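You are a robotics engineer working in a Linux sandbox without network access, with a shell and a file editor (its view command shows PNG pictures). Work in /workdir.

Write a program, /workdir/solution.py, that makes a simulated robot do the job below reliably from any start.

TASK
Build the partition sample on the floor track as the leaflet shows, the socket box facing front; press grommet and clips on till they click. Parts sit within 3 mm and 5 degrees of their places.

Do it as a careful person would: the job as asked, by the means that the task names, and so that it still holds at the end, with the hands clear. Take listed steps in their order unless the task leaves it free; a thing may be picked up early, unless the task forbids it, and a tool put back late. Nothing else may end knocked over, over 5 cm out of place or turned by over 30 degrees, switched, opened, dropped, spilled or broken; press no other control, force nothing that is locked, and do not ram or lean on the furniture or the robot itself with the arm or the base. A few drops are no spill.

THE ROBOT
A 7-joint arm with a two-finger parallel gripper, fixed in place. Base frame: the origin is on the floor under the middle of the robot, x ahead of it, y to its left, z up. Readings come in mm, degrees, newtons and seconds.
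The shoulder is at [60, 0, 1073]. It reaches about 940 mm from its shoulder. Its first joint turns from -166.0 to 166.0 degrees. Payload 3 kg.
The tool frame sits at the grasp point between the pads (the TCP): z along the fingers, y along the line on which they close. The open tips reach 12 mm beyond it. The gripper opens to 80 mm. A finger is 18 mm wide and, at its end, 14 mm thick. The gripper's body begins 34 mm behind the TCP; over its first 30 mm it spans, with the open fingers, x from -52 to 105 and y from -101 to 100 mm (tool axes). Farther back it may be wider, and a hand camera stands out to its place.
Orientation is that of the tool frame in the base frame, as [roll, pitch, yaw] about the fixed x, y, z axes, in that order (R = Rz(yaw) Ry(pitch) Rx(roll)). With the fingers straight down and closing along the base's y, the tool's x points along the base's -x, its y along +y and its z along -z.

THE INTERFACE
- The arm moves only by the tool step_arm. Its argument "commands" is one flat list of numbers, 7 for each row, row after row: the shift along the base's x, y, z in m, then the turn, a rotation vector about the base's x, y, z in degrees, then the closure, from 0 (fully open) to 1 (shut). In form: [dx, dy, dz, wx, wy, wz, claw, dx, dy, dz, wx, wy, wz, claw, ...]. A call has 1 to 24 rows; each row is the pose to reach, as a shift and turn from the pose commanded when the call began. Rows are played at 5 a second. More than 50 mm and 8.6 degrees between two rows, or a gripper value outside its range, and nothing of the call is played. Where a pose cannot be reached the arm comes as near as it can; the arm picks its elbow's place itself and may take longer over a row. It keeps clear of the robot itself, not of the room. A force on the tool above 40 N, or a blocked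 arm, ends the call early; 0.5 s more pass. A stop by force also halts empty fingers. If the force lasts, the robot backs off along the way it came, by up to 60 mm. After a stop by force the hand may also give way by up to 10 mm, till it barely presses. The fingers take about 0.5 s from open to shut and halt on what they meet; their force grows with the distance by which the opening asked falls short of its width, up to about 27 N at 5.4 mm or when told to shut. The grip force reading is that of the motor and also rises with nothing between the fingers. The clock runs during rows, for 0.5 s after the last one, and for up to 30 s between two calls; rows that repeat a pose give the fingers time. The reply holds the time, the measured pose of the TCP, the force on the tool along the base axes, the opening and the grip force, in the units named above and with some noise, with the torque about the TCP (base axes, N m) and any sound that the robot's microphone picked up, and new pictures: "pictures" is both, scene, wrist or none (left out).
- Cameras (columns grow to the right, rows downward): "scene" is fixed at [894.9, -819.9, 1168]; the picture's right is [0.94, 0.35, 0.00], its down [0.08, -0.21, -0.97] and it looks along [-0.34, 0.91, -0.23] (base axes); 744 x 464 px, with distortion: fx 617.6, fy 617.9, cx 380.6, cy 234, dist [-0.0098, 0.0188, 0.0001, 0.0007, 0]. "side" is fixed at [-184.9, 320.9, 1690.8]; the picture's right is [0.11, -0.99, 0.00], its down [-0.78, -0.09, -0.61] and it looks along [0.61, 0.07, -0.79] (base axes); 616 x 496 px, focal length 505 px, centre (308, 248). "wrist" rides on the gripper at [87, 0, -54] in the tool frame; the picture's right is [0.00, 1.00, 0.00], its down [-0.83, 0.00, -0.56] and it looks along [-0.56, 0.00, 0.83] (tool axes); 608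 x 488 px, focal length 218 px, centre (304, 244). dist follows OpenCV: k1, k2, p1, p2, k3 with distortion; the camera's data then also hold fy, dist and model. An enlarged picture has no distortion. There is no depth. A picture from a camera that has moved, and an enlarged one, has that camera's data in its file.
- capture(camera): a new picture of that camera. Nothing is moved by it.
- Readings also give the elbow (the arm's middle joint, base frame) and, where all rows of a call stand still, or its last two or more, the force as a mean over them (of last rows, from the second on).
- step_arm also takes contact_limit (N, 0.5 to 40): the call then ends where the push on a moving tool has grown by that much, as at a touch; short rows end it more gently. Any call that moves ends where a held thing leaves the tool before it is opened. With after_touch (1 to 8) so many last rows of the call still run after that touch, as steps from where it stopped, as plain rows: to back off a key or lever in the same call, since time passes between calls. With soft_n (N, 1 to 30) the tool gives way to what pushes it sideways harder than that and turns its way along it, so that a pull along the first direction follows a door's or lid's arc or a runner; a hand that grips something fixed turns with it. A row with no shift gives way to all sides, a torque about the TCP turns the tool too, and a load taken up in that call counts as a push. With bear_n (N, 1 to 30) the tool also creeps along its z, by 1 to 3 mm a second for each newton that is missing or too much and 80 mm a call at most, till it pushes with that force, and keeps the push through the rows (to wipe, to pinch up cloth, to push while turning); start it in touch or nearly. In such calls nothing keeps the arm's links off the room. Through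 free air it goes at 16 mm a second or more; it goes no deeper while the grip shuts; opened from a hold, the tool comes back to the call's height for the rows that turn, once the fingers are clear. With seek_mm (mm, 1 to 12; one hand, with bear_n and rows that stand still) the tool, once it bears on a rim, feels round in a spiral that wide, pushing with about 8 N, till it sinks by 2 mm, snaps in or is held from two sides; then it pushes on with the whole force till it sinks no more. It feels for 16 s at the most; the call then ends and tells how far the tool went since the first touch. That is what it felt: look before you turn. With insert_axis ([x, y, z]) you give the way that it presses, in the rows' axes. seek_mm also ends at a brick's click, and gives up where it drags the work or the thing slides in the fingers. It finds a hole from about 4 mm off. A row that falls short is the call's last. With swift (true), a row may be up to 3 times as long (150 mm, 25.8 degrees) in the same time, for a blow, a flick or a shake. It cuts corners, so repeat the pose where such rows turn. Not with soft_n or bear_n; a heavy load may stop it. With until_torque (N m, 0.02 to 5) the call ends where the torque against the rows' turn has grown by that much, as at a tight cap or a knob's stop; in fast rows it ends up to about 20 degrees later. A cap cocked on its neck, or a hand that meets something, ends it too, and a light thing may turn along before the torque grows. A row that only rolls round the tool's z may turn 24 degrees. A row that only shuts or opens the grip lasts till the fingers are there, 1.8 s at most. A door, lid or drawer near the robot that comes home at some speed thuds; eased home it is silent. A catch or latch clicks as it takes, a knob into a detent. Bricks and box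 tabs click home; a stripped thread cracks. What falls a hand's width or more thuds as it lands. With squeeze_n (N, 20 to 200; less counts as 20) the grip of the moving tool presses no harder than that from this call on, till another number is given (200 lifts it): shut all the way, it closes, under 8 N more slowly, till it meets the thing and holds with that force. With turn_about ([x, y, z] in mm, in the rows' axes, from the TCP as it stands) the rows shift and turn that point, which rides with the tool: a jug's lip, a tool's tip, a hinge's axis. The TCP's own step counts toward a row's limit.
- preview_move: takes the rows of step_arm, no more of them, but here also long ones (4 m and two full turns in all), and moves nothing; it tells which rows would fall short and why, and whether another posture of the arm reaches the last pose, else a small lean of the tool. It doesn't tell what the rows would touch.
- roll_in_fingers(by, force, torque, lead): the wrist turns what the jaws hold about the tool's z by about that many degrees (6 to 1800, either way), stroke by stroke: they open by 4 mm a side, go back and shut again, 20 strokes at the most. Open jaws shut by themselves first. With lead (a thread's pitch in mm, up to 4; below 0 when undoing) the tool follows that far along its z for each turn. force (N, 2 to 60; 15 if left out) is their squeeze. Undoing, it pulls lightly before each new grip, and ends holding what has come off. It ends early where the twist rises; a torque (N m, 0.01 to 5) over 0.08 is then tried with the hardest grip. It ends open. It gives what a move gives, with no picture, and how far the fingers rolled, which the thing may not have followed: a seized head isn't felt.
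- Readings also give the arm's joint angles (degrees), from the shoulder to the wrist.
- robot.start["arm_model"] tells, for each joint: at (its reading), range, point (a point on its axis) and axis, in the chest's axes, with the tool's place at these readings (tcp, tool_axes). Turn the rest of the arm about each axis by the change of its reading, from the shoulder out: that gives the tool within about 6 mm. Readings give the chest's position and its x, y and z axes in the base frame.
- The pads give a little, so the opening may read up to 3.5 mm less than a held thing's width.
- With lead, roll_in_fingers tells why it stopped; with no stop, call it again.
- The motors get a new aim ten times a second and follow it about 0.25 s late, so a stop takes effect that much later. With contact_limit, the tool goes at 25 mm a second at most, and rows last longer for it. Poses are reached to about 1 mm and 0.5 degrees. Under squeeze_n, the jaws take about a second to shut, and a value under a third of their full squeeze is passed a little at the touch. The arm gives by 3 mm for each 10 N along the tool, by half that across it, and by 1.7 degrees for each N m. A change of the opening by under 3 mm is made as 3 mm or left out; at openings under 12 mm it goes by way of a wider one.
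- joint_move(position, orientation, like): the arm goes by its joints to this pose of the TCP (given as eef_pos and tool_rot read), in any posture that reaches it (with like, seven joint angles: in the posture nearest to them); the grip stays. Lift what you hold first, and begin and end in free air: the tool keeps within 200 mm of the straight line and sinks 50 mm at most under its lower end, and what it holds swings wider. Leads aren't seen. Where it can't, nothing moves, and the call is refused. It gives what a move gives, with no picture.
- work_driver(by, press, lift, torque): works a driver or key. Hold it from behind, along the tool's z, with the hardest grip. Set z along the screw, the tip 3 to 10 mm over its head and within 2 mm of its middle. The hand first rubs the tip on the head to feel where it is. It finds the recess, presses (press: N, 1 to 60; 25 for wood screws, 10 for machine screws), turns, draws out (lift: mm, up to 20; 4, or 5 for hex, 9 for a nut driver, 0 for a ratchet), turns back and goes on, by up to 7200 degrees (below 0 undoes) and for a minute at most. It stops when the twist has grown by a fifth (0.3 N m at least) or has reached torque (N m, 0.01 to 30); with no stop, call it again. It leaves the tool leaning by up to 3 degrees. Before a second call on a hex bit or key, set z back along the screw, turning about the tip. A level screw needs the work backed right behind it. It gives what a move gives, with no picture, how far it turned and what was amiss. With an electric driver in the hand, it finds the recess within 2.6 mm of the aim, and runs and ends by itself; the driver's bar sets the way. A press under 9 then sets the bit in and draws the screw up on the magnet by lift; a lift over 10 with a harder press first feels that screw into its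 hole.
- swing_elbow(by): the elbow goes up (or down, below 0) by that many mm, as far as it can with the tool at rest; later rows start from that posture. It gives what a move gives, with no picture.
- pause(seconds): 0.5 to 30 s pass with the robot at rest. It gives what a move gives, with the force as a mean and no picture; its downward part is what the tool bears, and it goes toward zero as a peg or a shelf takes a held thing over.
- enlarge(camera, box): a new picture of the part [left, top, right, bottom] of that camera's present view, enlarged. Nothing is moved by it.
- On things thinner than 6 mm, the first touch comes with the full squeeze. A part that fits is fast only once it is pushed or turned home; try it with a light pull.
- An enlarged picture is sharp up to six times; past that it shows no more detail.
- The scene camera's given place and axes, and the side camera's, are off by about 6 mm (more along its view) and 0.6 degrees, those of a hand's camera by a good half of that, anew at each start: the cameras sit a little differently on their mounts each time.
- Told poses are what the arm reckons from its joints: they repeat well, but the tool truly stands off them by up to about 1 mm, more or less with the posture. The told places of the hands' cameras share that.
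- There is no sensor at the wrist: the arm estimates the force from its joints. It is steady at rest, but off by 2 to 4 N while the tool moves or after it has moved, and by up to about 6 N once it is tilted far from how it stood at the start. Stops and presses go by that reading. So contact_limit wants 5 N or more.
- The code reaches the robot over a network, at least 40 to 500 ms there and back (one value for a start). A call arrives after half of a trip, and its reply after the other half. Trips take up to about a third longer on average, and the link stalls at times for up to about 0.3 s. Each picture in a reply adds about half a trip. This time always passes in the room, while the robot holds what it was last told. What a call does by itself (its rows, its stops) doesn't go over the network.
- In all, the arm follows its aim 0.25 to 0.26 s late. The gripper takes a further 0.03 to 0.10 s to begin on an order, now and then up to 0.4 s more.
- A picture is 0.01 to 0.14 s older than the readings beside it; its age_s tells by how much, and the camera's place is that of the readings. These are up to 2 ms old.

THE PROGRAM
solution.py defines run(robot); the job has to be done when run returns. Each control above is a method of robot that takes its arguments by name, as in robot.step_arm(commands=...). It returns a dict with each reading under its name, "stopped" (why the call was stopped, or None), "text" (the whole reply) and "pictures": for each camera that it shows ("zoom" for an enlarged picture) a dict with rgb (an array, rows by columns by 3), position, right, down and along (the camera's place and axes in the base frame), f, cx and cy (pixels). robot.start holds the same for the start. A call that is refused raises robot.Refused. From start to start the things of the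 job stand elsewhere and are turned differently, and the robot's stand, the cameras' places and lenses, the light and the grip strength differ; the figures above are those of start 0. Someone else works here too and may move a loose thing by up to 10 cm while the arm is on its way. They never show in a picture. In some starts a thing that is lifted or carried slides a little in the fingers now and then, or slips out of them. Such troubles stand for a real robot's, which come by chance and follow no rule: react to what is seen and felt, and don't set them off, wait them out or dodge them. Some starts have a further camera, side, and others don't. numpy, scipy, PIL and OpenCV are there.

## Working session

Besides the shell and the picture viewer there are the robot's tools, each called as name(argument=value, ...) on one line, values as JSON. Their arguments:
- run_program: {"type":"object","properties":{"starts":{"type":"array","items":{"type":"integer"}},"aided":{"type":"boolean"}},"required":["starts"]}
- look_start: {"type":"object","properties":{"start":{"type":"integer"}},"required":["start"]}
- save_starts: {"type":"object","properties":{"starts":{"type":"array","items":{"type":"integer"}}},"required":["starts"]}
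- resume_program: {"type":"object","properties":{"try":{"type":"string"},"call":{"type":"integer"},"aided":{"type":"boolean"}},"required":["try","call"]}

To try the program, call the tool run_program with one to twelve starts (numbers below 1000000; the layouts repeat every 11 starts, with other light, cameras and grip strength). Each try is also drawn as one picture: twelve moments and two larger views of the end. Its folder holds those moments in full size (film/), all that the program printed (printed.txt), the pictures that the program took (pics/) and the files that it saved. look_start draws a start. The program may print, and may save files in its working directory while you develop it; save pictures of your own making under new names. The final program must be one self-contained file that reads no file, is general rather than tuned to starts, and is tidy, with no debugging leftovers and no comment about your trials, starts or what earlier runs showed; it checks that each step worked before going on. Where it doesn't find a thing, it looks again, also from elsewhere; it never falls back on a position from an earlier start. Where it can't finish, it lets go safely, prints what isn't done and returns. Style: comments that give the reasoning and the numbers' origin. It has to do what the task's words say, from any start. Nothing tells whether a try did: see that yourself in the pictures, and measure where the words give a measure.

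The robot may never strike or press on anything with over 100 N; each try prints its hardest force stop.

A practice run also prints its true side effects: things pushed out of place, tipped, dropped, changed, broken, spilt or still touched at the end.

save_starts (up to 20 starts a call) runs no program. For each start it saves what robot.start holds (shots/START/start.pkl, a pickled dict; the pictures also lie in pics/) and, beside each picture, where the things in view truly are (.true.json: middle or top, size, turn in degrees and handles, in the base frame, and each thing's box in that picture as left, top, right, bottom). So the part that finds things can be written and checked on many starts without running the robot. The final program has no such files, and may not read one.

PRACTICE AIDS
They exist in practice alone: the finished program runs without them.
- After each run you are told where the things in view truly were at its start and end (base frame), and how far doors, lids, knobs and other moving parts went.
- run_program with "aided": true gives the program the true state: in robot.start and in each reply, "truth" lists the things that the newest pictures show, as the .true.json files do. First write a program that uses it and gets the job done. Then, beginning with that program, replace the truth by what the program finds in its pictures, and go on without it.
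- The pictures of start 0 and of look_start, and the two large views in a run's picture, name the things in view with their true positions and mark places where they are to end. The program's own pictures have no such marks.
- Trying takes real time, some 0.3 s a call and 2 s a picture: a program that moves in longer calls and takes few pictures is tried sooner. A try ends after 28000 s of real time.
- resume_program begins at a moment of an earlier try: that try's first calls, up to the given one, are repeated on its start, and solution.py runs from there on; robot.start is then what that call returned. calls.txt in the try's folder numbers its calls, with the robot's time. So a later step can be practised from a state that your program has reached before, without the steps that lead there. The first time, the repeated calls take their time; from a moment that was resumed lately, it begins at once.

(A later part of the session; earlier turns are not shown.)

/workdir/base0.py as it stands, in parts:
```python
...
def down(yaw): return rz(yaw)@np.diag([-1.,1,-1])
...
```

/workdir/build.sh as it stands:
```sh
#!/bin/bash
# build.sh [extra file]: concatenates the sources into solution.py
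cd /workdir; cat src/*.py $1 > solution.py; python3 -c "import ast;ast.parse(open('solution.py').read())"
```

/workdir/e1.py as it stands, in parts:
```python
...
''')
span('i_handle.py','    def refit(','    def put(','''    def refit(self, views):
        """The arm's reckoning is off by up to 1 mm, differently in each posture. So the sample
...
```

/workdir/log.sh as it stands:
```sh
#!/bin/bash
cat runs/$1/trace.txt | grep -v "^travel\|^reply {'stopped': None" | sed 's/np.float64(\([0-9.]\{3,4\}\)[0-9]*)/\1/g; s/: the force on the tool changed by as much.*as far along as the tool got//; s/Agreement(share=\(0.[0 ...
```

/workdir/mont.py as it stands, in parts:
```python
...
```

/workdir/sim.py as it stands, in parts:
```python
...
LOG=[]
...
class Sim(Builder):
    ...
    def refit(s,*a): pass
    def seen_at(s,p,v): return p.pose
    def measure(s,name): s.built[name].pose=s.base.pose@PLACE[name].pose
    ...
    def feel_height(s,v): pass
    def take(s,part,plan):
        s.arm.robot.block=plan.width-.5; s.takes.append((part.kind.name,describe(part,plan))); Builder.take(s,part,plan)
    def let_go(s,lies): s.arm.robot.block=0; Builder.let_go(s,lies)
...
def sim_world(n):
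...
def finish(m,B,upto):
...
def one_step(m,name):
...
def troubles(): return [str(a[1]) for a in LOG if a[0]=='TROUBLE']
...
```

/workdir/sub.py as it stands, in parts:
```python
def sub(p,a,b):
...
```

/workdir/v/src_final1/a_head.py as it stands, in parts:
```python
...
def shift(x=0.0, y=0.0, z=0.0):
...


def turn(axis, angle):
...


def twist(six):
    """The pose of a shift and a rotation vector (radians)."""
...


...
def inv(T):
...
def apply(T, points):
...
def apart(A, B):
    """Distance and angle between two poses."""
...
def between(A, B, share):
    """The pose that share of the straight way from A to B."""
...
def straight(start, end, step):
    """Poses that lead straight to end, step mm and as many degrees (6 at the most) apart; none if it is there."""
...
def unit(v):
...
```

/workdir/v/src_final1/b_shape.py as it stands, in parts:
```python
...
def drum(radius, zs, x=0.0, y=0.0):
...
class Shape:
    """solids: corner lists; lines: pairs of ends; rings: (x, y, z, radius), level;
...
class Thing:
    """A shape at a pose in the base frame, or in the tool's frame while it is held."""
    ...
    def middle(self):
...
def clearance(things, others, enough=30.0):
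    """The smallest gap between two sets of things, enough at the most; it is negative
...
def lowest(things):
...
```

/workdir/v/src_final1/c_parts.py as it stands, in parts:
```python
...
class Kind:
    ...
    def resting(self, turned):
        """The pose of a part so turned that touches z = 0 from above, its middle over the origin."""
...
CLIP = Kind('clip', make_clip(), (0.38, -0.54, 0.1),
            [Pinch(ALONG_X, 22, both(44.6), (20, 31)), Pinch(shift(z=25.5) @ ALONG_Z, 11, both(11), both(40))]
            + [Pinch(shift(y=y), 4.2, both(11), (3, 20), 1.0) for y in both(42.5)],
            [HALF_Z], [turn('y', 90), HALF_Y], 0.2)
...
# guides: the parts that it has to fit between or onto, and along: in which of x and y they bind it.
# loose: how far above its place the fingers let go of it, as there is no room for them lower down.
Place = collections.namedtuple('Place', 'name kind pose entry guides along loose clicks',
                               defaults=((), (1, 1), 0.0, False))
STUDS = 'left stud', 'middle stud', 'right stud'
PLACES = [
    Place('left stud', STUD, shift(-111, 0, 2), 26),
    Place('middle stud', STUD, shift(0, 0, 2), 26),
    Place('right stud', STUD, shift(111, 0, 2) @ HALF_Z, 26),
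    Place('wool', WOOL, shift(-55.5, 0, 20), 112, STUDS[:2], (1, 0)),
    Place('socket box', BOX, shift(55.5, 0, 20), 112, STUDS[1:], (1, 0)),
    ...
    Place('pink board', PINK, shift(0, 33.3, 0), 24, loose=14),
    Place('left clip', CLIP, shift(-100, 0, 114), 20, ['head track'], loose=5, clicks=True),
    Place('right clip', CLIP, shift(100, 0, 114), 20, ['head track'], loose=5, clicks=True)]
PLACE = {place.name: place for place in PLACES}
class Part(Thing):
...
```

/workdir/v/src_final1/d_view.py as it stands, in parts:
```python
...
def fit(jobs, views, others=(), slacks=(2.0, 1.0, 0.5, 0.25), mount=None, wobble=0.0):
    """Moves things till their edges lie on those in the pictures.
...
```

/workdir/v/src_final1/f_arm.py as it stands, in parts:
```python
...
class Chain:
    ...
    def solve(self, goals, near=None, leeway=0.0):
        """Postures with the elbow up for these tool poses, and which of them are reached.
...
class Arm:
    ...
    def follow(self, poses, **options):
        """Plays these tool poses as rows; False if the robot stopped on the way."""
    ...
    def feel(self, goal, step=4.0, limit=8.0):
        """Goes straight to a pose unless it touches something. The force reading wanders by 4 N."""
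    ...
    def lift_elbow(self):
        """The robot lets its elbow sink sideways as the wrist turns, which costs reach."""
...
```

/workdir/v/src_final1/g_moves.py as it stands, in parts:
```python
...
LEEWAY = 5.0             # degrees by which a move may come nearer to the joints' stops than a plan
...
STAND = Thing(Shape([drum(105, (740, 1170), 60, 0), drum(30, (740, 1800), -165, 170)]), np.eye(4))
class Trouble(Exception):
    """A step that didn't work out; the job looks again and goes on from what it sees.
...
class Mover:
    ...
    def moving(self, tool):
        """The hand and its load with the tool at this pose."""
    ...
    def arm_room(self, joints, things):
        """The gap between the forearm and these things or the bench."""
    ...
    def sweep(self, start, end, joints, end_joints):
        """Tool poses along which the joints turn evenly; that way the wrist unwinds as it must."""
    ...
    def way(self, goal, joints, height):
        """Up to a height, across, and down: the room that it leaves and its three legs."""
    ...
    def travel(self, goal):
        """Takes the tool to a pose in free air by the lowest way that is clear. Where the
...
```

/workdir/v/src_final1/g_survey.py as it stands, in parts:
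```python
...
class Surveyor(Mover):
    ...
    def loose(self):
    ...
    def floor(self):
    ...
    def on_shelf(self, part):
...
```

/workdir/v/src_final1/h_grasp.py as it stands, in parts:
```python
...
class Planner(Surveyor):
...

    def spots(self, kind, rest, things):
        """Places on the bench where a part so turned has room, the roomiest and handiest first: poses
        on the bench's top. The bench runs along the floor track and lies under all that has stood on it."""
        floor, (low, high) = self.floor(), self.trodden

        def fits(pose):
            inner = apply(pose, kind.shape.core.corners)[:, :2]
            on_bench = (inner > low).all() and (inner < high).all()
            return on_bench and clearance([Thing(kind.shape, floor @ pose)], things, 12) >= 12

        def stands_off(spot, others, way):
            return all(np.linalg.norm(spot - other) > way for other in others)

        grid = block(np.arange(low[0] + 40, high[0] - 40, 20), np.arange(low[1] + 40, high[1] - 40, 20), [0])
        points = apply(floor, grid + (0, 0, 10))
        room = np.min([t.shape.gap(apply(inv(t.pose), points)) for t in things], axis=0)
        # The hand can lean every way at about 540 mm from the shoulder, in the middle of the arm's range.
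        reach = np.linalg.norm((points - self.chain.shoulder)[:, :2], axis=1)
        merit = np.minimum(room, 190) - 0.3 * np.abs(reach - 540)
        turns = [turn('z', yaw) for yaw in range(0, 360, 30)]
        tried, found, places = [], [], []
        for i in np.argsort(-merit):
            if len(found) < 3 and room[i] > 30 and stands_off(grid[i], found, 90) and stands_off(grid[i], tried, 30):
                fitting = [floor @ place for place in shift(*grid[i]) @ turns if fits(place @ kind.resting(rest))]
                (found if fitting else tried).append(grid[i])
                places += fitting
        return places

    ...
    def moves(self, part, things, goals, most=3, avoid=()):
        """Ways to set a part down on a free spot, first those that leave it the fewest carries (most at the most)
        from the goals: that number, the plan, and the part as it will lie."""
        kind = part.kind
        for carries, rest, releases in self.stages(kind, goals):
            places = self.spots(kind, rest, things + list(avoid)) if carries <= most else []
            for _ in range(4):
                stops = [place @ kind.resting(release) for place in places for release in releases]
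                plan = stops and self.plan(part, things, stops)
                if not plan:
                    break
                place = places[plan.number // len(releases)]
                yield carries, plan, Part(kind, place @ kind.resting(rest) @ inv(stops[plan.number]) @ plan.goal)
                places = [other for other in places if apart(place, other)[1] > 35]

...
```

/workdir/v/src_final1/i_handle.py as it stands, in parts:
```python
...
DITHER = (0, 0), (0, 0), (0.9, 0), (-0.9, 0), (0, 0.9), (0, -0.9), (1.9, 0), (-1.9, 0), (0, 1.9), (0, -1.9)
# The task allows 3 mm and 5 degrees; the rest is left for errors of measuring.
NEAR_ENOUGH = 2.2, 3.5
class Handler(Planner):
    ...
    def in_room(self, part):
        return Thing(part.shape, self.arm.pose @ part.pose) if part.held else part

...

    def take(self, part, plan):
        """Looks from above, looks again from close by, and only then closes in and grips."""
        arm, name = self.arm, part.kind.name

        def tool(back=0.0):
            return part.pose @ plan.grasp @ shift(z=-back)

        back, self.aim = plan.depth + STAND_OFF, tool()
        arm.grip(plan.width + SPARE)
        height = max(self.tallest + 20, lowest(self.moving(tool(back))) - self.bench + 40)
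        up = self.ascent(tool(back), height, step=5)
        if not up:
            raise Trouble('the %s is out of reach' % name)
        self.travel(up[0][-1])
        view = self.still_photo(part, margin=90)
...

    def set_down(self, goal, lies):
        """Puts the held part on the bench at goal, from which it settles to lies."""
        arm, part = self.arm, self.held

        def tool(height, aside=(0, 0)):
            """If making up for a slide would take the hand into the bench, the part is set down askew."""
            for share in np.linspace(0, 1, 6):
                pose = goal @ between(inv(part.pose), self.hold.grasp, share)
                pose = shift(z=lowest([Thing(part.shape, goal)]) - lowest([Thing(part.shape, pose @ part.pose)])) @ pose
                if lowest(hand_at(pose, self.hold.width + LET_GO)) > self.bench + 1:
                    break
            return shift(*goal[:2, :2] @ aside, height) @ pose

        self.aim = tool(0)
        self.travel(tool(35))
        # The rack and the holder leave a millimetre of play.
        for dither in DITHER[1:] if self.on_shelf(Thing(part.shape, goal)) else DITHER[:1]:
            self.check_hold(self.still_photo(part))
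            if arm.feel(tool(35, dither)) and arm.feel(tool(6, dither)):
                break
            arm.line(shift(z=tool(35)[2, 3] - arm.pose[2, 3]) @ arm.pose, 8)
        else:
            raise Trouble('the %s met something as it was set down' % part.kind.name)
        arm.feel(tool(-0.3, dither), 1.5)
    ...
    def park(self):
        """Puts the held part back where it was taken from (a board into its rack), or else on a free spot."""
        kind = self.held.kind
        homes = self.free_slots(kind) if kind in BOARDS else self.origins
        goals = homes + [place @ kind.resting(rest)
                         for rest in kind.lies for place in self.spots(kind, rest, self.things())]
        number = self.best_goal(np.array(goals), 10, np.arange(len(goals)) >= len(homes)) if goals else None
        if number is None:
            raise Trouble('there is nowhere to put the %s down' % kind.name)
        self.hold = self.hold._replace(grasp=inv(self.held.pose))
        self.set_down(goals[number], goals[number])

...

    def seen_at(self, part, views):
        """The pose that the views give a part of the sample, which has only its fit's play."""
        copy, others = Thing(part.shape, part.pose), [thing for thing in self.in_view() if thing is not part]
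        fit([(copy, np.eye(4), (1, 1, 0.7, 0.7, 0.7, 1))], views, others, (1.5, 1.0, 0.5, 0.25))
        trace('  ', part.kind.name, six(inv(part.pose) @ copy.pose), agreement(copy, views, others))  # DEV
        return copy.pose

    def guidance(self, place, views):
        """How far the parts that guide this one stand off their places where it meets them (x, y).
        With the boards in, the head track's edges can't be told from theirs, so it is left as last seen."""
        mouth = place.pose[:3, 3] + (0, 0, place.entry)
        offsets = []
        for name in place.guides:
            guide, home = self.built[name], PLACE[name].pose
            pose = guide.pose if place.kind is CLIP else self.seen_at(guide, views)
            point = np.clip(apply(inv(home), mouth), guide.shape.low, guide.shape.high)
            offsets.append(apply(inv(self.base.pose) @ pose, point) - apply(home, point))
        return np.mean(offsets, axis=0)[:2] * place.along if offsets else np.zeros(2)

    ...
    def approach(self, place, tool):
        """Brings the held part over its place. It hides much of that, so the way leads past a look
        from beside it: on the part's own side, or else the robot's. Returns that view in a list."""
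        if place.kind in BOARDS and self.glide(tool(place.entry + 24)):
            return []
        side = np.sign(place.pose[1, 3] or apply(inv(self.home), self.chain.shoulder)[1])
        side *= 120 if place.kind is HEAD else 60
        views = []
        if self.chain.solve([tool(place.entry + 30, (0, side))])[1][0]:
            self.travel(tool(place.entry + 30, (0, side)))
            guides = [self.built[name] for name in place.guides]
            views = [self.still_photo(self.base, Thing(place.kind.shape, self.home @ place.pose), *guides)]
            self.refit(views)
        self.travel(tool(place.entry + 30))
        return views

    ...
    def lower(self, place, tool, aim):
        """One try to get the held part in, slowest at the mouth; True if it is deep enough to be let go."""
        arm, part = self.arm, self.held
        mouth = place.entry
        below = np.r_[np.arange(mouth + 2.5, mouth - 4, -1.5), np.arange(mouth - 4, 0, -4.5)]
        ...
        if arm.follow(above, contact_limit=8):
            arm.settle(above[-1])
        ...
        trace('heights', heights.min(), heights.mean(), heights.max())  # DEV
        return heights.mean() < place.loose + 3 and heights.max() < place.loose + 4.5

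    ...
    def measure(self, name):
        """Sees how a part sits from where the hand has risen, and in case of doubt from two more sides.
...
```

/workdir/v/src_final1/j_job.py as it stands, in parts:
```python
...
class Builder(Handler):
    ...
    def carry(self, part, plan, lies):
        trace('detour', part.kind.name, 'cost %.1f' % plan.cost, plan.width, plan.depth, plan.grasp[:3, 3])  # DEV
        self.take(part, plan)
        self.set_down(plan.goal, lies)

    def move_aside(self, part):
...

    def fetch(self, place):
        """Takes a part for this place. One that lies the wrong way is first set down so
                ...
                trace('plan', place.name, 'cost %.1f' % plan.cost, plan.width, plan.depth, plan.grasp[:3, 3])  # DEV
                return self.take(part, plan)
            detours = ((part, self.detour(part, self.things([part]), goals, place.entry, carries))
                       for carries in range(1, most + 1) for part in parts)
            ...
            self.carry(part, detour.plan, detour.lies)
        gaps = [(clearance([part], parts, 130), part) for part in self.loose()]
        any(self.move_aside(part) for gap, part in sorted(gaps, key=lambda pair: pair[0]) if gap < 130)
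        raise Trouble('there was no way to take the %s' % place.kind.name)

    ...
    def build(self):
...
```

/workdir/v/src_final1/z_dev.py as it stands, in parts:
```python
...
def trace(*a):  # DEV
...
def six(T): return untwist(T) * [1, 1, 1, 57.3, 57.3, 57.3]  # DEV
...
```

```bash
cd /workdir && python3 - <<'E'
from sub import *
# clips: depth check and aim
sub('c_parts.py',"""# loose: how far above its place the fingers let go of it, as there is no room for them lower down.
Place = collections.namedtuple('Place', 'name kind pose entry guides along loose clicks',
                               defaults=((), (1, 1), 0.0, False))""",
"""# loose: how far above its place the fingers let go of it, as there is no room for them lower down.
# slack: by how much it may stop short of that. A clip that has missed its pin stands 7 mm too high.
Place = collections.namedtuple('Place', 'name kind pose entry guides along loose slack clicks',
                               defaults=((), (1, 1), 0.0, 3.0, False))""")
sub('c_parts.py',"shift(-100, 0, 114), 20, ['head track'], loose=5, clicks","shift(-100, 0, 114), 20, ['head track'], loose=5, slack=1, clicks")
sub('c_parts.py',"shift(100, 0, 114), 20, ['head track'], loose=5, clicks","shift(100, 0, 114), 20, ['head track'], loose=5, slack=1, clicks")
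sub('i_handle.py',"return heights.mean() < place.loose + 3 and heights.max() < place.loose + 4.5","return max(heights.mean(), heights.max() - 1.5) < place.loose + place.slack")
sub('i_handle.py','''    def seen_at(self, part, views):
        """The pose that the views give a part of the sample, which has only its fit's play."""''','''    def seen_at(self, part, views, play=(1, 1, 0.7, 0.7, 0.7, 1)):
        """The pose that the views give a part of the sample, which has only its fit's play."""''')
sub('i_handle.py',"fit([(copy, np.eye(4), (1, 1, 0.7, 0.7, 0.7, 1))], views, others","fit([(copy, np.eye(4), play)], views, others")
sub('i_handle.py',"""With the boards in, the head track's edges can't be told from theirs, so it is left as last seen.""","""With the boards in, the head track's long edges can't be told from theirs; only its end and its pin count.""")
sub('i_handle.py',"pose = guide.pose if place.kind is CLIP else self.seen_at(guide, views)","pose = self.seen_at(guide, views, (2, 0, 0, 0, 0, 0)) if place.kind is CLIP else self.seen_at(guide, views)")
# low carry
sub('i_handle.py',"""# The task allows 3 mm""","""# Heights at which a load clears the flat parts (34 mm), and the conduit in its holder (98 mm), by 20 mm and more.
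LEVELS = 58, 122
# The task allows 3 mm""")
sub('i_handle.py','''    def set_down(self, goal, lies):''','''    def skim(self, goal, level, things):
        """Takes the load toward goal, this high over the bench, as far as there is room; True if it gets over it."""
        arm = self.arm
        joints, reached = self.chain.solve([goal], leeway=LEEWAY)
        if not reached[0] or lowest(self.moving(arm.pose)) > self.bench + level + 5:
            return False
        poses, postures = self.sweep(arm.pose, goal, arm.joints, joints[0])
        poses = [shift(z=self.bench + level - lowest(self.moving(pose))) @ pose for pose in poses]
        postures, reached = self.chain.solve(poses, postures, LEEWAY)
        clear = (ok and self.arm_room(posture, things) >= 20 and clearance(self.moving(pose), things, 20) >= 20
                 for pose, posture, ok in zip(poses, postures, reached))
        count = len(list(itertools.takewhile(bool, clear)))
        arrives = count == len(poses)
        trace('skim', level, count, len(poses))  # DEV
        if not arrives:
            if count < 4:
                return False
            poses[count - 1:] = [between(*poses[count - 2:count], share) for share in (0.6, 0.9, 1)]
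        if not arm.follow(straight(arm.pose, poses[0], 12) + poses[1:]) and arm.stopped:
            raise Trouble('the arm was stopped on its way')
        trace('skimmed', six(inv(poses[-1]) @ arm.pose), arm.joints, 'SHORT' * ('out of reach' in arm.text))  # DEV
        arm.lift_elbow()
        return arrives and max(apart(arm.pose, poses[-1])) < 4

    def bring(self, goal):
        """Carries the held part to a pose in free air. Should it slip, the higher it falls the farther
        it bounces, at worst off the bench or out of reach. So it rises only when something is in its way."""
        things = self.things() + [STAND]
        for part in self.loose():
            if not self.on_shelf(part):          # it may have been moved by 100 mm since it was seen
                corners = apply(part.pose, part.shape.corners)
                radius = np.linalg.norm((corners - part.middle)[:, :2], axis=1).max() + 100
                things.append(Thing(Shape([drum(radius, (self.bench, corners[:, 2].max()))]), shift(*part.middle[:2])))
        if not (any(self.skim(goal, level, things) for level in LEVELS) and self.arm.feel(goal, 15, 10)):
            self.travel(goal)

    def set_down(self, goal, lies):''')
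sub('i_handle.py',"        self.travel(tool(35))\n","        self.bring(tool(35))\n")
sub('i_handle.py',"            self.travel(tool(place.entry + 30, (0, side)))","            self.bring(tool(place.entry + 30, (0, side)))")
E
grep -n "def on_shelf" -A3 src/g_survey.py; grep -n "def level_axes" -A6 src/*.py
```

```text
142:    def on_shelf(self, part):
143-        return part.pose[2, 2] > 0.995 and abs(part.pose[2, 3] - self.bench - SHELF) < 3
144-
145-    def note(self, part, views):
src/e_find.py:125:def level_axes(thing):
src/e_find.py-126-    """The room's axes at a thing's middle, in its own frame."""
src/e_find.py-127-    return inv(thing.pose) @ shift(*thing.middle)
src/e_find.py-128-
src/e_find.py-129-
src/e_find.py-130-def seat(part, views, others, reach=4.0):
src/e_find.py-131-    """Fits a part that stands on something level, within reach (mm) of where it is thought to be."""
```

```bash
cd /workdir && python3 - <<'E'
from sub import *
sub('i_handle.py',"""        if not (any(self.skim(goal, level, things) for level in LEVELS) and self.arm.feel(goal, 15, 10)):
            self.travel(goal)
""","""        if not any(self.skim(goal, level, things) for level in LEVELS):
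            self.travel(goal)
        elif not self.arm.feel(goal, 15, 10):
            raise Trouble('the arm was stopped on its way')
""")
sub('h_grasp.py',"""        merit = np.minimum(room, 190) - 0.3 * np.abs(reach - 540)
""","""        # Things stand right up to the bench's front edge, and one that slips there may well roll off.
        edge = np.minimum(grid[:, 1] - low[1], high[1] - grid[:, 1])
        merit = np.minimum(room, 190) - 0.3 * np.abs(reach - 540) + 2 * np.minimum(edge, 130)
""")
E
cat > t63.py <<'E'
from sim import *
for n in map(int,sys.argv[1:]):
    m,B=sim_world(n); finish(m,B,'left clip'); LOG.clear(); t=time.time(); S=[]
    sd=m.set_down
    def f(goal,lies): S.append(apply(inv(B),apply(lies,CLIP.shape.middle))[:2].round()); sd(goal,lies)
    m.set_down=f; m.build()
    print(n,all(map(m.done,PLACES)),'%.0fs'%(time.time()-t),troubles(),*S,[k[1].split()[1] for k in m.takes],[a[1:] for a in LOG if a[0]=='skim'],flush=True)
E
(OMP_NUM_THREADS=1 python3 t63.py 0 1 2 3 4 5 > v/o1 2>&1 & OMP_NUM_THREADS=1 python3 t63.py 6 7 8 9 10 > v/o2 2>&1; wait; cat v/o1 v/o2)
```

```text
Traceback (most recent call last):
  File "/workdir/t63.py", line 6, in <module>
    m.set_down=f; m.build()
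                  ~~~~~~~^^
  File "/workdir/src/j_job.py", line 137, in build
    self.work(place)
    ~~~~~~~~~^^^^^^^
  File "/workdir/src/j_job.py", line 95, in work
    self.put(place)
    ~~~~~~~~^^^^^^^
  File "/workdir/src/i_handle.py", line 340, in put
    if self.lower(place, tool, self.guidance(place, beside + [view]) + dither):
                               ~~~~~~~~~~~~~^^^^^^^^^^^^^^^^^^^^^^^^
  File "/workdir/src/i_handle.py", line 280, in guidance
    pose = self.seen_at(guide, views, (2, 0, 0, 0, 0, 0)) if place.kind is CLIP else self.seen_at(guide, views)
           ~~~~~~~~~~~~^^^^^^^^^^^^^^^^^^^^^^^^^^^^^^^^^^
TypeError: Sim.seen_at() takes 3 positional arguments but 4 were given
Traceback (most recent call last):
  File "/workdir/t63.py", line 6, in <module>
    m.set_down=f; m.build()
                  ~~~~~~~^^
  File "/workdir/src/j_job.py", line 137, in build
    self.work(place)
    ~~~~~~~~~^^^^^^^
  File "/workdir/src/j_job.py", line 95, in work
    self.put(place)
    ~~~~~~~~^^^^^^^
  File "/workdir/src/i_handle.py", line 340, in put
    if self.lower(place, tool, self.guidance(place, beside + [view]) + dither):
                               ~~~~~~~~~~~~~^^^^^^^^^^^^^^^^^^^^^^^^
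  File "/workdir/src/i_handle.py", line 280, in guidance
    pose = self.seen_at(guide, views, (2, 0, 0, 0, 0, 0)) if place.kind is CLIP else self.seen_at(guide, views)
           ~~~~~~~~~~~~^^^^^^^^^^^^^^^^^^^^^^^^^^^^^^^^^^
TypeError: Sim.seen_at() takes 3 positional arguments but 4 were given
```

```bash
cd /workdir && sed -i 's/def seen_at(s,p,v): return/def seen_at(s,p,v,*a): return/' sim.py && (OMP_NUM_THREADS=1 python3 t63.py 0 1 2 3 4 5 > v/o1 2>&1 & OMP_NUM_THREADS=1 python3 t63.py 6 7 8 9 10 > v/o2 2>&1; wait; cat v/o1 v/o2)
```

```text
0 True 43s [] [445. -86.] [445.  14.] [445. -86.] ['15.2', '2.5', '2.8', '15.0', '3.7'] [(58, 42, 42), (58, 7, 21), (122, 4, 16), (58, 14, 14), (58, 22, 22), (58, 8, 15), (122, 4, 9)]
1 True 48s [] [-402.  -85.] [-402.  -85.] [-402.  255.] [-402.  -85.] ['3.9', '15.1', '2.8', '2.2', '15.5', '3.2'] [(58, 0, 24), (122, 0, 24), (58, 1, 17), (122, 0, 17), (58, 0, 13), (122, 0, 13), (58, 0, 24), (122, 0, 24), (58, 10, 25), (122, 0, 16), (58, 0, 20), (122, 0, 20)]
2 True 47s [] [405. -44.] [305. 116.] [405. -84.] ['14.9', '2.5', '2.1', '14.9', '3.7'] [(58, 34, 34), (58, 6, 20), (122, 3, 15), (58, 11, 11), (58, 22, 22), (58, 6, 13), (122, 4, 9)]
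3 True 25s [] [-268. -115.] [-268. -115.] ['16.1', '2.5', '16.2', '3.7'] [(58, 0, 18), (122, 1, 18), (58, 1, 10), (122, 6, 10), (58, 1, 25), (122, 2, 25), (58, 4, 28), (122, 2, 25)]
4 True 54s [] [-295. -130.] [-295. -130.] [-295. -130.] ['15.5', '2.4', '2.2', '15.1', '3.7'] [(58, 2, 22), (122, 2, 22), (58, 10, 24), (122, 4, 15), (58, 5, 20), (122, 5, 16), (58, 15, 15), (58, 3, 16), (122, 5, 16)]
5 True 40s [] [-256.  -98.] [284. 102.] [-256.  -98.] ['16.2', '2.6', '2.4', '15.1', '3.8'] [(58, 7, 28), (122, 3, 22), (58, 1, 9), (122, 4, 9), (58, 2, 13), (122, 5, 13), (58, 2, 22), (122, 3, 22), (58, 0, 28), (122, 6, 28)]
6 True 35s [] [-255. -106.] [445.  14.] [445. -86.] ['14.9', '2.5', '1.7', '15.7', '3.7'] [(58, 1, 19), (122, 3, 19), (58, 0, 9), (122, 4, 9), (58, 21, 21), (58, 39, 39), (58, 7, 14), (122, 4, 9)]
7 True 35s [] [285. 111.] [365. 171.] [285. 111.] ['15.1', '2.6', '2.8', '14.9', '4.8'] [(58, 0, 28), (122, 28, 28), (58, 4, 17), (122, 2, 14), (58, 24, 24), (58, 20, 20), (58, 2, 12), (122, 5, 12)]
8 True 24s [] [345. 120.] [ 445. -100.] ['15.0', '2.4', '15.5', '3.8'] [(58, 30, 30), (58, 6, 19), (122, 2, 14), (58, 33, 33), (58, 11, 20), (122, 4, 10)]
9 True 48s [] [405. 194.] [445.  14.] [445.  34.] [445. -66.] ['2.6', '15.1', '2.5', '2.0', '14.9', '3.7'] [(58, 0, 29), (122, 29, 29), (58, 28, 28), (58, 7, 21), (122, 3, 16), (58, 28, 28), (58, 22, 22), (58, 7, 14), (122, 4, 9)]
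10 True 38s [] [425. -73.] [425.  27.] [425. -73.] ['15.2', '2.5', '2.0', '14.9', '3.7'] [(58, 20, 20), (58, 6, 20), (122, 4, 15), (58, 23, 23), (58, 22, 22), (58, 6, 14), (122, 5, 10)]
```

```bash
cd /workdir && cat > t64.py <<'E'
from sim import *
def skim(self,goal,level,things):
    arm=self.arm
    joints,reached=self.chain.solve([goal],leeway=LEEWAY)
    poses,postures=self.sweep(arm.pose,goal,arm.joints,joints[0])
    poses=[shift(z=self.bench+level-lowest(self.moving(pose)))@pose for pose in poses]
    postures,reached=self.chain.solve(poses,postures,LEEWAY)
    P=lambda p:apply(inv(B),p[:3,3]).round()
    for k,(pose,posture,ok) in enumerate(zip(poses,postures,reached)):
        g=[(clearance(self.moving(pose),[t],25),getattr(getattr(t,'kind',None),'name','x')) for t in things]
        a=self.arm_room(posture,things)
        if not ok or a<20 or min(g)[0]<20: print('  ',level,P(arm.pose),'->',P(goal),k,len(poses),'at',P(pose),ok,round(a),min(g),posture.round()); break
    return Builder.skim(self,goal,level,things)
Sim.skim=skim
for n in map(int,sys.argv[1:]):
    m,B=sim_world(n); finish(m,B,'left clip'); LOG.clear(); print(n); m.build()
E
(OMP_NUM_THREADS=1 python3 t64.py 1 3 > v/o1 2>&1 & OMP_NUM_THREADS=1 python3 t64.py 6 4 > v/o2 2>&1; wait; cat v/o1 v/o2 | sed 's/np.float64//; s/  */ /g')
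mkdir -p v/old && cp -r v/src_final1/* v/old/ && sed 's#/workdir/src/#/workdir/v/old/#' dev.py > v/old/dev.py_ && mkdir -p v/oldrun && cp v/old/dev.py_ v/oldrun/dev.py && cp t63.py sim.py t3.py mont.py v/oldrun/ && (OMP_NUM_THREADS=1 python3 v/oldrun/t63.py 0 1 2 3 4 5 > v/o1 2>&1 & OMP_NUM_THREADS=1 python3 v/oldrun/t63.py 6 7 8 9 10 > v/o2 2>&1; wait; cat v/o1 v/o2)
```

```text
1
 58 [177. 143. 38.] -> [-392. -81. 47.] 0 24 at [167. 146. 61.] True 46 ((8.21631481731049), 'pink board') [58. 61. -0. 61. 22. 63. 70.]
 122 [177. 143. 38.] -> [-392. -81. 47.] 0 24 at [167. 146. 125.] True 80 ((18.48860656111256), 'pink board') [58. 55. -0. 62. 21. 67. 72.]
 58 [-385. -124. 45.] -> [-420. -127. 33.] 1 17 at [-398. -134. 78.] True 10 (25, 'box') [ 111. 15. -0. 138. 39. 46. -131.]
 122 [-385. -124. 45.] -> [-420. -127. 33.] 0 17 at [-390. -127. 136.] True 14 (25, 'box') [ 108. 6. -0. 140. 39. 50. -131.]
 58 [-402. -85. 48.] -> [-100. -60. 195.] 0 13 at [-394. -80. 71.] True -25 (25, 'box') [114. 17. 0. 139. -0. 24. 24.]
 122 [-402. -85. 48.] -> [-100. -60. 195.] 0 13 at [-394. -80. 135.] True -25 (25, 'box') [114. 8. 0. 139. -0. 33. 24.]
 58 [ 99. -155. 36.] -> [-403. 236. 42.] 0 24 at [ 97. -145. 59.] True 70 ((10.058323759231229), 'green board') [ 53. 18. -0. 138. 1. 29. 3.]
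 122 [ 99. -155. 36.] -> [-403. 236. 42.] 0 24 at [ 97. -145. 123.] True 74 ((19.92596016547145), 'green board') [ 53. 9. -0. 138. 1. 38. 3.]
 58 [-376. 221. 45.] -> [-420. -42. 33.] 10 25 at [-416. 111. 114.] True 15 (25, 'box') [117. 43. 0. 86. -36. 67. 42.]
 122 [-413. 123. 112.] -> [-420. -42. 33.] 0 16 at [-414. 119. 177.] True 10 (25, 'box') [117. 38. 0. 85. -35. 71. 42.]
 58 [-402. -60. 49.] -> [100. -35. 196.] 0 20 at [-394. -55. 72.] True -20 (25, 'box') [113. 21. -0. 131. 4. 33. 20.]
 122 [-402. -60. 49.] -> [100. -35. 196.] 0 20 at [-394. -55. 136.] True -19 (25, 'box') [113. 13. -0. 130. 3. 42. 20.]
3
 58 [179. 61. 46.] -> [-287. -72. 34.] 0 18 at [169. 60. 69.] True 82 ((17.531725182919416), 'pink board') [ 31. 49. -0. 81. 28. 74. -138.]
 122 [179. 61. 46.] -> [-287. -72. 34.] 1 18 at [149. 59. 133.] True 107 ((7.734680554641798), 'pink board') [ 33. 43. -0. 82. 25. 80. -131.]
 58 [-268. -115. 48.] -> [-100. -60. 195.] 1 10 at [-250. -103. 71.] True 79 ((18.497339502378473), 'green board') [ 80. 29. 0. 118. -0. 33. -145.]
 122 [-268. -115. 48.] -> [-100. -60. 195.] 6 10 at [-145. -65. 135.] True 92 ((3.3579097162429434), 'head track') [ 69. 19. -0. 122. -0. 39. -156.]
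 58 [209. -67. 45.] -> [-286. -72. 33.] 1 25 at [184. -48. 69.] True 35 ((18.218673866154077), 'green board') [ 35. 23. 0. 130. 76. 24. -118.]
 122 [209. -67. 45.] -> [-286. -72. 33.] 2 25 at [158. -33. 133.] True 23 ((5.477003739053032), 'green board') [ 36. 15. -0. 131. 62. 29. -104.]
 58 [-268. -139. 48.] -> [100. -36. 195.] 4 28 at [-218. -103. 71.] True 75 ((12.294670152515963), 'head track') [ 78. 27. -0. 122. -0. 32. -120.]
 122 [-231. -112. 71.] -> [100. -36. 195.] 2 25 at [-205. -96. 135.] True 96 ((19.888548443990267), 'green board') [ 76. 19. -0. 122. 0. 39. -114.]
6
 58 [ 210. -203. 45.] -> [-273. -148. 33.] 1 19 at [ 186. -185. 77.] True 81 ((15.623551544483519), 'green board') [ 30. 18. -0. 132. 5. 61. -163.]
 122 [ 210. -203. 45.] -> [-273. -148. 33.] 3 19 at [ 134. -153. 158.] True 79 ((18.913224700326225), 'green board') [ 39. 13. -0. 125. 1. 75. -144.]
 58 [-255. -106. 48.] -> [-100. -60. 195.] 0 9 at [-249. -102. 71.] True 79 ((17.19830991154349), 'green board') [ 80. 29. -0. 118. 0. 33. -145.]
 122 [-255. -106. 48.] -> [-100. -60. 195.] 4 9 at [-171. -69. 135.] True 99 ((19.680157682346987), 'green board') [ 72. 20. -0. 121. 0. 40. -153.]
 58 [445. -62. 48.] -> [100. -36. 195.] 7 14 at [247. -15. 71.] True 57 ((11.982603393446823), 'green board') [ 30. 29. 0. 118. 0. 33. -15.]
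 122 [277. -16. 71.] -> [100. -36. 195.] 4 9 at [176. -16. 135.] True 97 ((8.033181262210435), 'conduit') [ 37. 19. 0. 121. 0. 39. -8.]
4
 58 [ 205. -113. 45.] -> [-332. -102. 33.] 2 22 at [148. -86. 69.] True 82 ((11.523268604868406), 'green board') [ 37. 30. -0. 118. 56. 32. -111.]
 122 [ 205. -113. 45.] -> [-332. -102. 33.] 2 22 at [148. -86. 133.] True 66 ((19.529156135736393), 'green board') [ 36. 22. -0. 120. 49. 36. -103.]
 58 [-295. -130. 48.] -> [-100. -60. 195.] 10 24 at [-211. -86. 71.] True 79 ((8.462019155193161), 'green board') [ 72. 40. -0. 98. -0. 42. -71.]
 122 [-219. -90. 71.] -> [-100. -60. 195.] 4 15 at [-184. -75. 135.] True 114 ((14.525170010309182), 'green board') [ 69. 33. 0. 99. -0. 48. -94.]
 58 [ 222. -243. 36.] -> [-286. -125. 46.] 5 20 at [ 107. -156. 62.] True 93 ((13.097879092086544), 'green board') [ 43. 23. -0. 129. 15. 31. 38.]
 122 [ 133. -171. 61.] -> [-286. -125. 46.] 5 16 at [ -8. -114. 129.] True 107 ((19.93311252519367), 'green board') [ 54. 21. -0. 119. 9. 41. 29.]
 58 [-307. -110. 48.] -> [100. -36. 195.] 3 16 at [-226. -69. 71.] True 75 ((-2.767273438096339), 'green board') [72. 43. -0. 92. -0. 45. 4.]
 122 [-307. -110. 48.] -> [100. -36. 195.] 5 16 at [-170. -49. 135.] True 102 ((10.132787923464292), 'green board') [67. 36. 0. 93. -0. 51. 3.]
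0 True 49s [] [-375. -186.] [ 445. -186.] [ 445. -186.] ['15.1', '2.6', '2.9', '15.0', '3.8'] []
1 True 40s [] [ 258. -185.] [-402. -185.] [ 318. -185.] [-402. -185.] ['3.9', '15.0', '3.5', '2.1', '15.5', '3.9'] []
2 True 52s [] [-235. -184.] [-335. -184.] [ 405. -184.] ['14.8', '2.6', '2.1', '14.9', '3.9'] []
3 True 24s [] [-348. -195.] [-248. -195.] ['16.1', '2.5', '16.2', '3.9'] []
4 True 54s [] [-155. -210.] [-355. -210.] [ 345. -210.] ['15.5', '2.6', '2.2', '15.5', '3.8'] []
5 True 41s [] [-356. -178.] [-456. -178.] [-356. -178.] ['16.1', '2.6', '2.4', '15.0', '3.8'] []
6 True 37s [] [ 445. -186.] [-335. -186.] [-335. -186.] ['14.8', '2.6', '1.7', '16.1', '3.7'] []
7 True 29s [] [-295. -129.] [285. 111.] [-375. -189.] ['15.0', '2.8', '2.8', '14.9', '4.9'] []
8 True 22s [] [-175. -200.] [ 445. -200.] ['14.9', '2.6', '15.5', '4.1'] []
9 True 50s [] [405. 194.] [-315. -166.] [405. 194.] [445. -86.] ['2.6', '14.9', '2.5', '2.0', '15.4', '3.8'] []
10 True 40s [] [425. -93.] [-335. -173.] [425. -93.] ['15.2', '2.6', '2.0', '15.0', '3.8'] []
```

```bash
cd /workdir && python3 - <<'E'
from sub import *
sub('h_grasp.py','''    def spots(self, kind, rest, things):
        """Places on the bench where a part so turned has room, the roomiest and handiest first: poses
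        on the bench's top. The bench runs along the floor track and lies under all that has stood on it."""
        floor, (low, high) = self.floor(), self.trodden
''','''    def spots(self, part, rest, things):
        """Places on the bench where a part so turned has room, the roomiest, handiest and nearest first: poses
        on the bench's top. The bench runs along the floor track and lies under all that has stood on it."""
        kind, floor, (low, high) = part.kind, self.floor(), self.trodden
''')
sub('h_grasp.py',"""        merit = np.minimum(room, 190) - 0.3 * np.abs(reach - 540) + 2 * np.minimum(edge, 130)
""","""        way = np.linalg.norm(points - part.middle, axis=1)
        merit = np.minimum(room, 190) - 0.3 * np.abs(reach - 540) + 2 * np.minimum(edge, 130) - 0.1 * way
""")
sub('h_grasp.py',"self.spots(kind, rest, things + list(avoid))","self.spots(part, rest, things + list(avoid))")
sub('i_handle.py',"""        goals = homes + [place @ kind.resting(rest)
                         for rest in kind.lies for place in self.spots(kind, rest, self.things())]""",
"""        goals = homes + [place @ kind.resting(rest)
                         for rest in kind.lies for place in self.spots(self.in_room(self.held), rest, self.things())]""")
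sub('i_handle.py',"return Thing(part.shape, self.arm.pose @ part.pose) if part.held else part","return Part(part.kind, self.arm.pose @ part.pose) if part.held else part")
# a leaning part
sub('i_handle.py','''    def take(self, part, plan):
        """Looks from above, looks again from close by, and only then closes in and grips."""
        arm, name = self.arm, part.kind.name

        def tool(back=0.0):
            return part.pose @ plan.grasp @ shift(z=-back)
''','''    def take(self, part, plan, righting=np.eye(4)):
        """Looks from above, looks again from close by, and only then closes in and grips.
        righting: the move, in the part's frame, that the pads give it as they close."""
        arm, name = self.arm, part.kind.name

        def tool(back=0.0):
            return part.pose @ righting @ plan.grasp @ shift(z=-back)
''')
sub('j_job.py','''    def fetch(self, place):''','''    def take_leaning(self, part, goals, entry):
        """A part that leans, say a clip on top of its pin, leaves no room for the lower finger.
        It is taken as if it stood upright, and the pads right it; False if that won't do either."""
        tilt = np.cross((0, 0, 1), part.pose[2, :3])
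        if part.pose[2, 2] < np.cos(np.radians(50)):
            return False
        top = shift(z=part.shape.high[2] - 5)
        righting = top @ twist(np.r_[0, 0, 0, unit(tilt) * np.arccos(min(1, part.pose[2, 2]))]) @ inv(top)
        plan = self.plan(Part(part.kind, part.pose @ righting), self.things([part]), goals, entry)
        if plan:
            self.take(part, plan, righting)
        return bool(plan)

    def fetch(self, place):''')
sub('j_job.py',"""        gaps = [(clearance([part], parts, 130), part) for part in self.loose()]
""","""        if any(self.take_leaning(part, goals, place.entry) for part in parts):
            return
        gaps = [(clearance([part], parts, 130), part) for part in self.loose()]
""")
sub('j_job.py',"                return self.take(part, plan)\n","                self.take(part, plan)\n                return\n")
E
sed -i 's/def take(s,part,plan):/def take(s,part,plan,*a):/; s/Builder.take(s,part,plan)/Builder.take(s,part,plan,*a)/' sim.py
cat > t65.py <<'E'
from sim import *
for n,a in ((7,30),(0,-33),(4,38),(2,15)):
    m,B=sim_world(n); finish(m,B,'left clip'); LOG.clear(); t=time.time()
    p=[q for q in m.loose() if q.kind is CLIP][0]
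    p.pose=B@PLACE['left clip'].pose@shift(0,0,7+20)@turn('y',a)@shift(0,0,-20); print(apply(inv(B),p.middle), clearance([p],m.things([p])))
    print(n,one_step(m,'left clip'),troubles(),m.takes,'%.0fs'%(time.time()-t),flush=True)
E
(OMP_NUM_THREADS=1 python3 t63.py 0 1 2 3 4 5 6 7 8 9 10 | cut -c1-110 > v/o1 2>&1 & OMP_NUM_THREADS=1 python3 t65.py > v/o2 2>&1; wait; cat v/o1 v/o2)
```

```text
0 True 45s [] [445. -86.] [445.  14.] [445. -86.] ['15.2', '2.5', '2.8', '15.0', '3.7'] [(58, 42, 42), (58, 7,
1 True 51s [] [-402.  255.] [-402.  -85.] [-402.  255.] [-402.  -85.] ['4.8', '15.3', '2.8', '2.2', '15.5', '3
2 True 44s [] [405. -44.] [285. 116.] [285.  96.] ['14.9', '2.5', '2.1', '15.1', '3.7'] [(58, 34, 34), (58, 6,
3 True 24s [] [-248.  -95.] [-248.  -95.] ['16.1', '2.5', '16.2', '3.7'] [(58, 0, 17), (122, 1, 17), (58, 0, 9
4 True 47s [] [ 165. -130.] [ 245. -130.] [ 345. -130.] ['15.4', '2.5', '2.2', '15.0', '3.7'] [(58, 12, 21), (
5 True 41s [] [404. -78.] [404. -78.] [404. -78.] ['16.2', '2.4', '2.4', '16.9', '3.7'] [(58, 17, 17), (58, 6,
6 True 29s [] [425. -86.] [445.  14.] [445. -86.] ['15.0', '2.5', '1.7', '15.7', '3.7'] [(58, 39, 39), (58, 13
7 True 33s [] [285. 111.] [365. 171.] [285. 111.] ['15.1', '2.6', '2.8', '14.9', '4.8'] [(58, 0, 28), (122, 28
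8 True 22s [] [445. 140.] [ 445. -100.] ['15.1', '2.4', '15.5', '3.8'] [(58, 34, 34), (58, 10, 24), (122, 3, 1
9 True 41s [] [405. 194.] [445.  14.] [445.  34.] [445. -66.] ['2.6', '15.1', '2.5', '2.0', '14.9', '3.7'] [(5
10 True 32s [] [425. -73.] [345. 127.] [425. -73.] ['15.2', '2.5', '2.0', '14.9', '3.7'] [(58, 20, 20), (58, 6
[-102.25    0.    137.1 ] -1.2499999999999716
7 True [] [('clip', 'cost 2.8 w 22 d 12 at [ 0.  0. 31.] tilt 30/0 camz 0.00 r 463')] 23s
[-97.55  -0.   137.23] -1.361597587537517
0 True [] [('clip', 'cost 2.7 w 22 d 12 at [ 0.  0. 31.] tilt 33/0 camz -0.00 r 558')] 33s
[-102.77    0.    137.45] -1.53915368831413
4 True [] [('clip', 'cost 2.8 w 22 d 12 at [-0. -0. 31.] tilt 38/0 camz -0.00 r 712')] 8s
[-101.16    0.    136.65] -0.6470476127563103
2 True [] [('clip', 'cost 4.7 w 22 d 7 at [ 0.  0. 36.] tilt 15/0 camz 0.00 r 622')] 5s
```

```bash
cd /workdir && ls shots | tr '\n' ' '; cat > x_tilt.py <<'E'

_B2=Builder
class Builder(_B2):
    def __init__(b,robot):
        _B2.__init__(b,robot)
        c=max((p for p in b.parts if p.kind is CLIP),key=lambda p:p.middle[0]); c.pose=b.home@shift(z=7)@PLACE['left clip'].pose; b.built['left clip']=c
        b.measure('left clip')
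E
sed -n 604,612p runs/048_start95/calls.txt
```

```text
0 1 10 11 12 13 14 15 16 17 18 19 2 3 4 5 6 7 8 85 88 9 604 1175.7 s step_arm
605 1176.7 s step_arm
606 1177.8 s step_arm
607 1181.0 s step_arm
608 1182.4 s pause
609 1182.8 s enlarge
610 1185.2 s step_arm
611 1187.2 s step_arm
612 1188.5 s step_arm
```

save_starts(starts=[95])

```text
shots/95: start.pkl, pics/000_scene.true.json, pics/000_wrist.true.json, pics/000_side.true.json
```

```bash
cd /workdir && python3 mkres.py 049_start95:s10 x_tilt.py
```

```text
try 049_start95 call 448
```

resume_program(try="048_start95", call=614, aided=true)

```text
start 95: the program ran to its end; ended at 1657 s after 247 calls; force stops 2, the hardest at 53 N; side effects: none; picture: runs/051_start95/film.png
truly, at the start (base frame, mm): steel stud middle [748.0, 341.0, 805.0], turned -125.0 degrees; steel stud middle [436.0, 323.0, 805.0], turned 60.0 degrees; steel stud middle [283.0, 420.0, 805.0], turned -2.0 degrees; wool slab middle [628.0, 141.0, 793.0], turned -176.0 degrees; blue socket box middle [580.0, -168.0, 782.0], turned -60.0 degrees; head track middle [320.0, 88.0, 757.0], turned -108.0 degrees; white conduit middle [445.0, -200.0, 793.0], turned 180.0 degrees; green plasterboard middle [488.0, 425.0, 815.0], turned -90.0 degrees; pink plasterboard middle [552.0, 425.0, 815.0], turned -90.0 degrees; black grommet middle [489.0, -299.0, 748.0], turned 37.0 degrees; orange clip middle [286.0, -246.0, 751.0], turned 29.0 degrees; orange clip middle [635.0, -67.0, 751.0], turned -95.0 degrees
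truly, at the end (base frame, mm): steel stud middle [480.0, 100.0, 825.0], turned -90.0 degrees; steel stud middle [480.0, -11.0, 825.0], turned 90.0 degrees; steel stud middle [480.0, 211.0, 825.0], turned -90.0 degrees; wool slab middle [481.0, 155.0, 831.0], turned 90.0 degrees; blue socket box middle [479.0, 44.0, 820.0], turned -90.0 degrees; head track middle [480.0, 100.0, 882.0], turned -90.0 degrees; white conduit middle [480.0, 44.0, 895.0], turned -82.0 degrees; green plasterboard middle [446.0, 99.0, 825.0], turned -90.0 degrees; pink plasterboard middle [514.0, 100.0, 825.0], turned -90.0 degrees; black grommet middle [480.0, 45.0, 893.0], turned 94.0 degrees; orange clip middle [480.0, 0.0, 888.0], turned 90.0 degrees; orange clip middle [481.0, 200.0, 888.0], turned -90.0 degrees; leaflet middle [814.0, 65.0, 873.0], turned -86.0 degrees
left clip: it did not click
```

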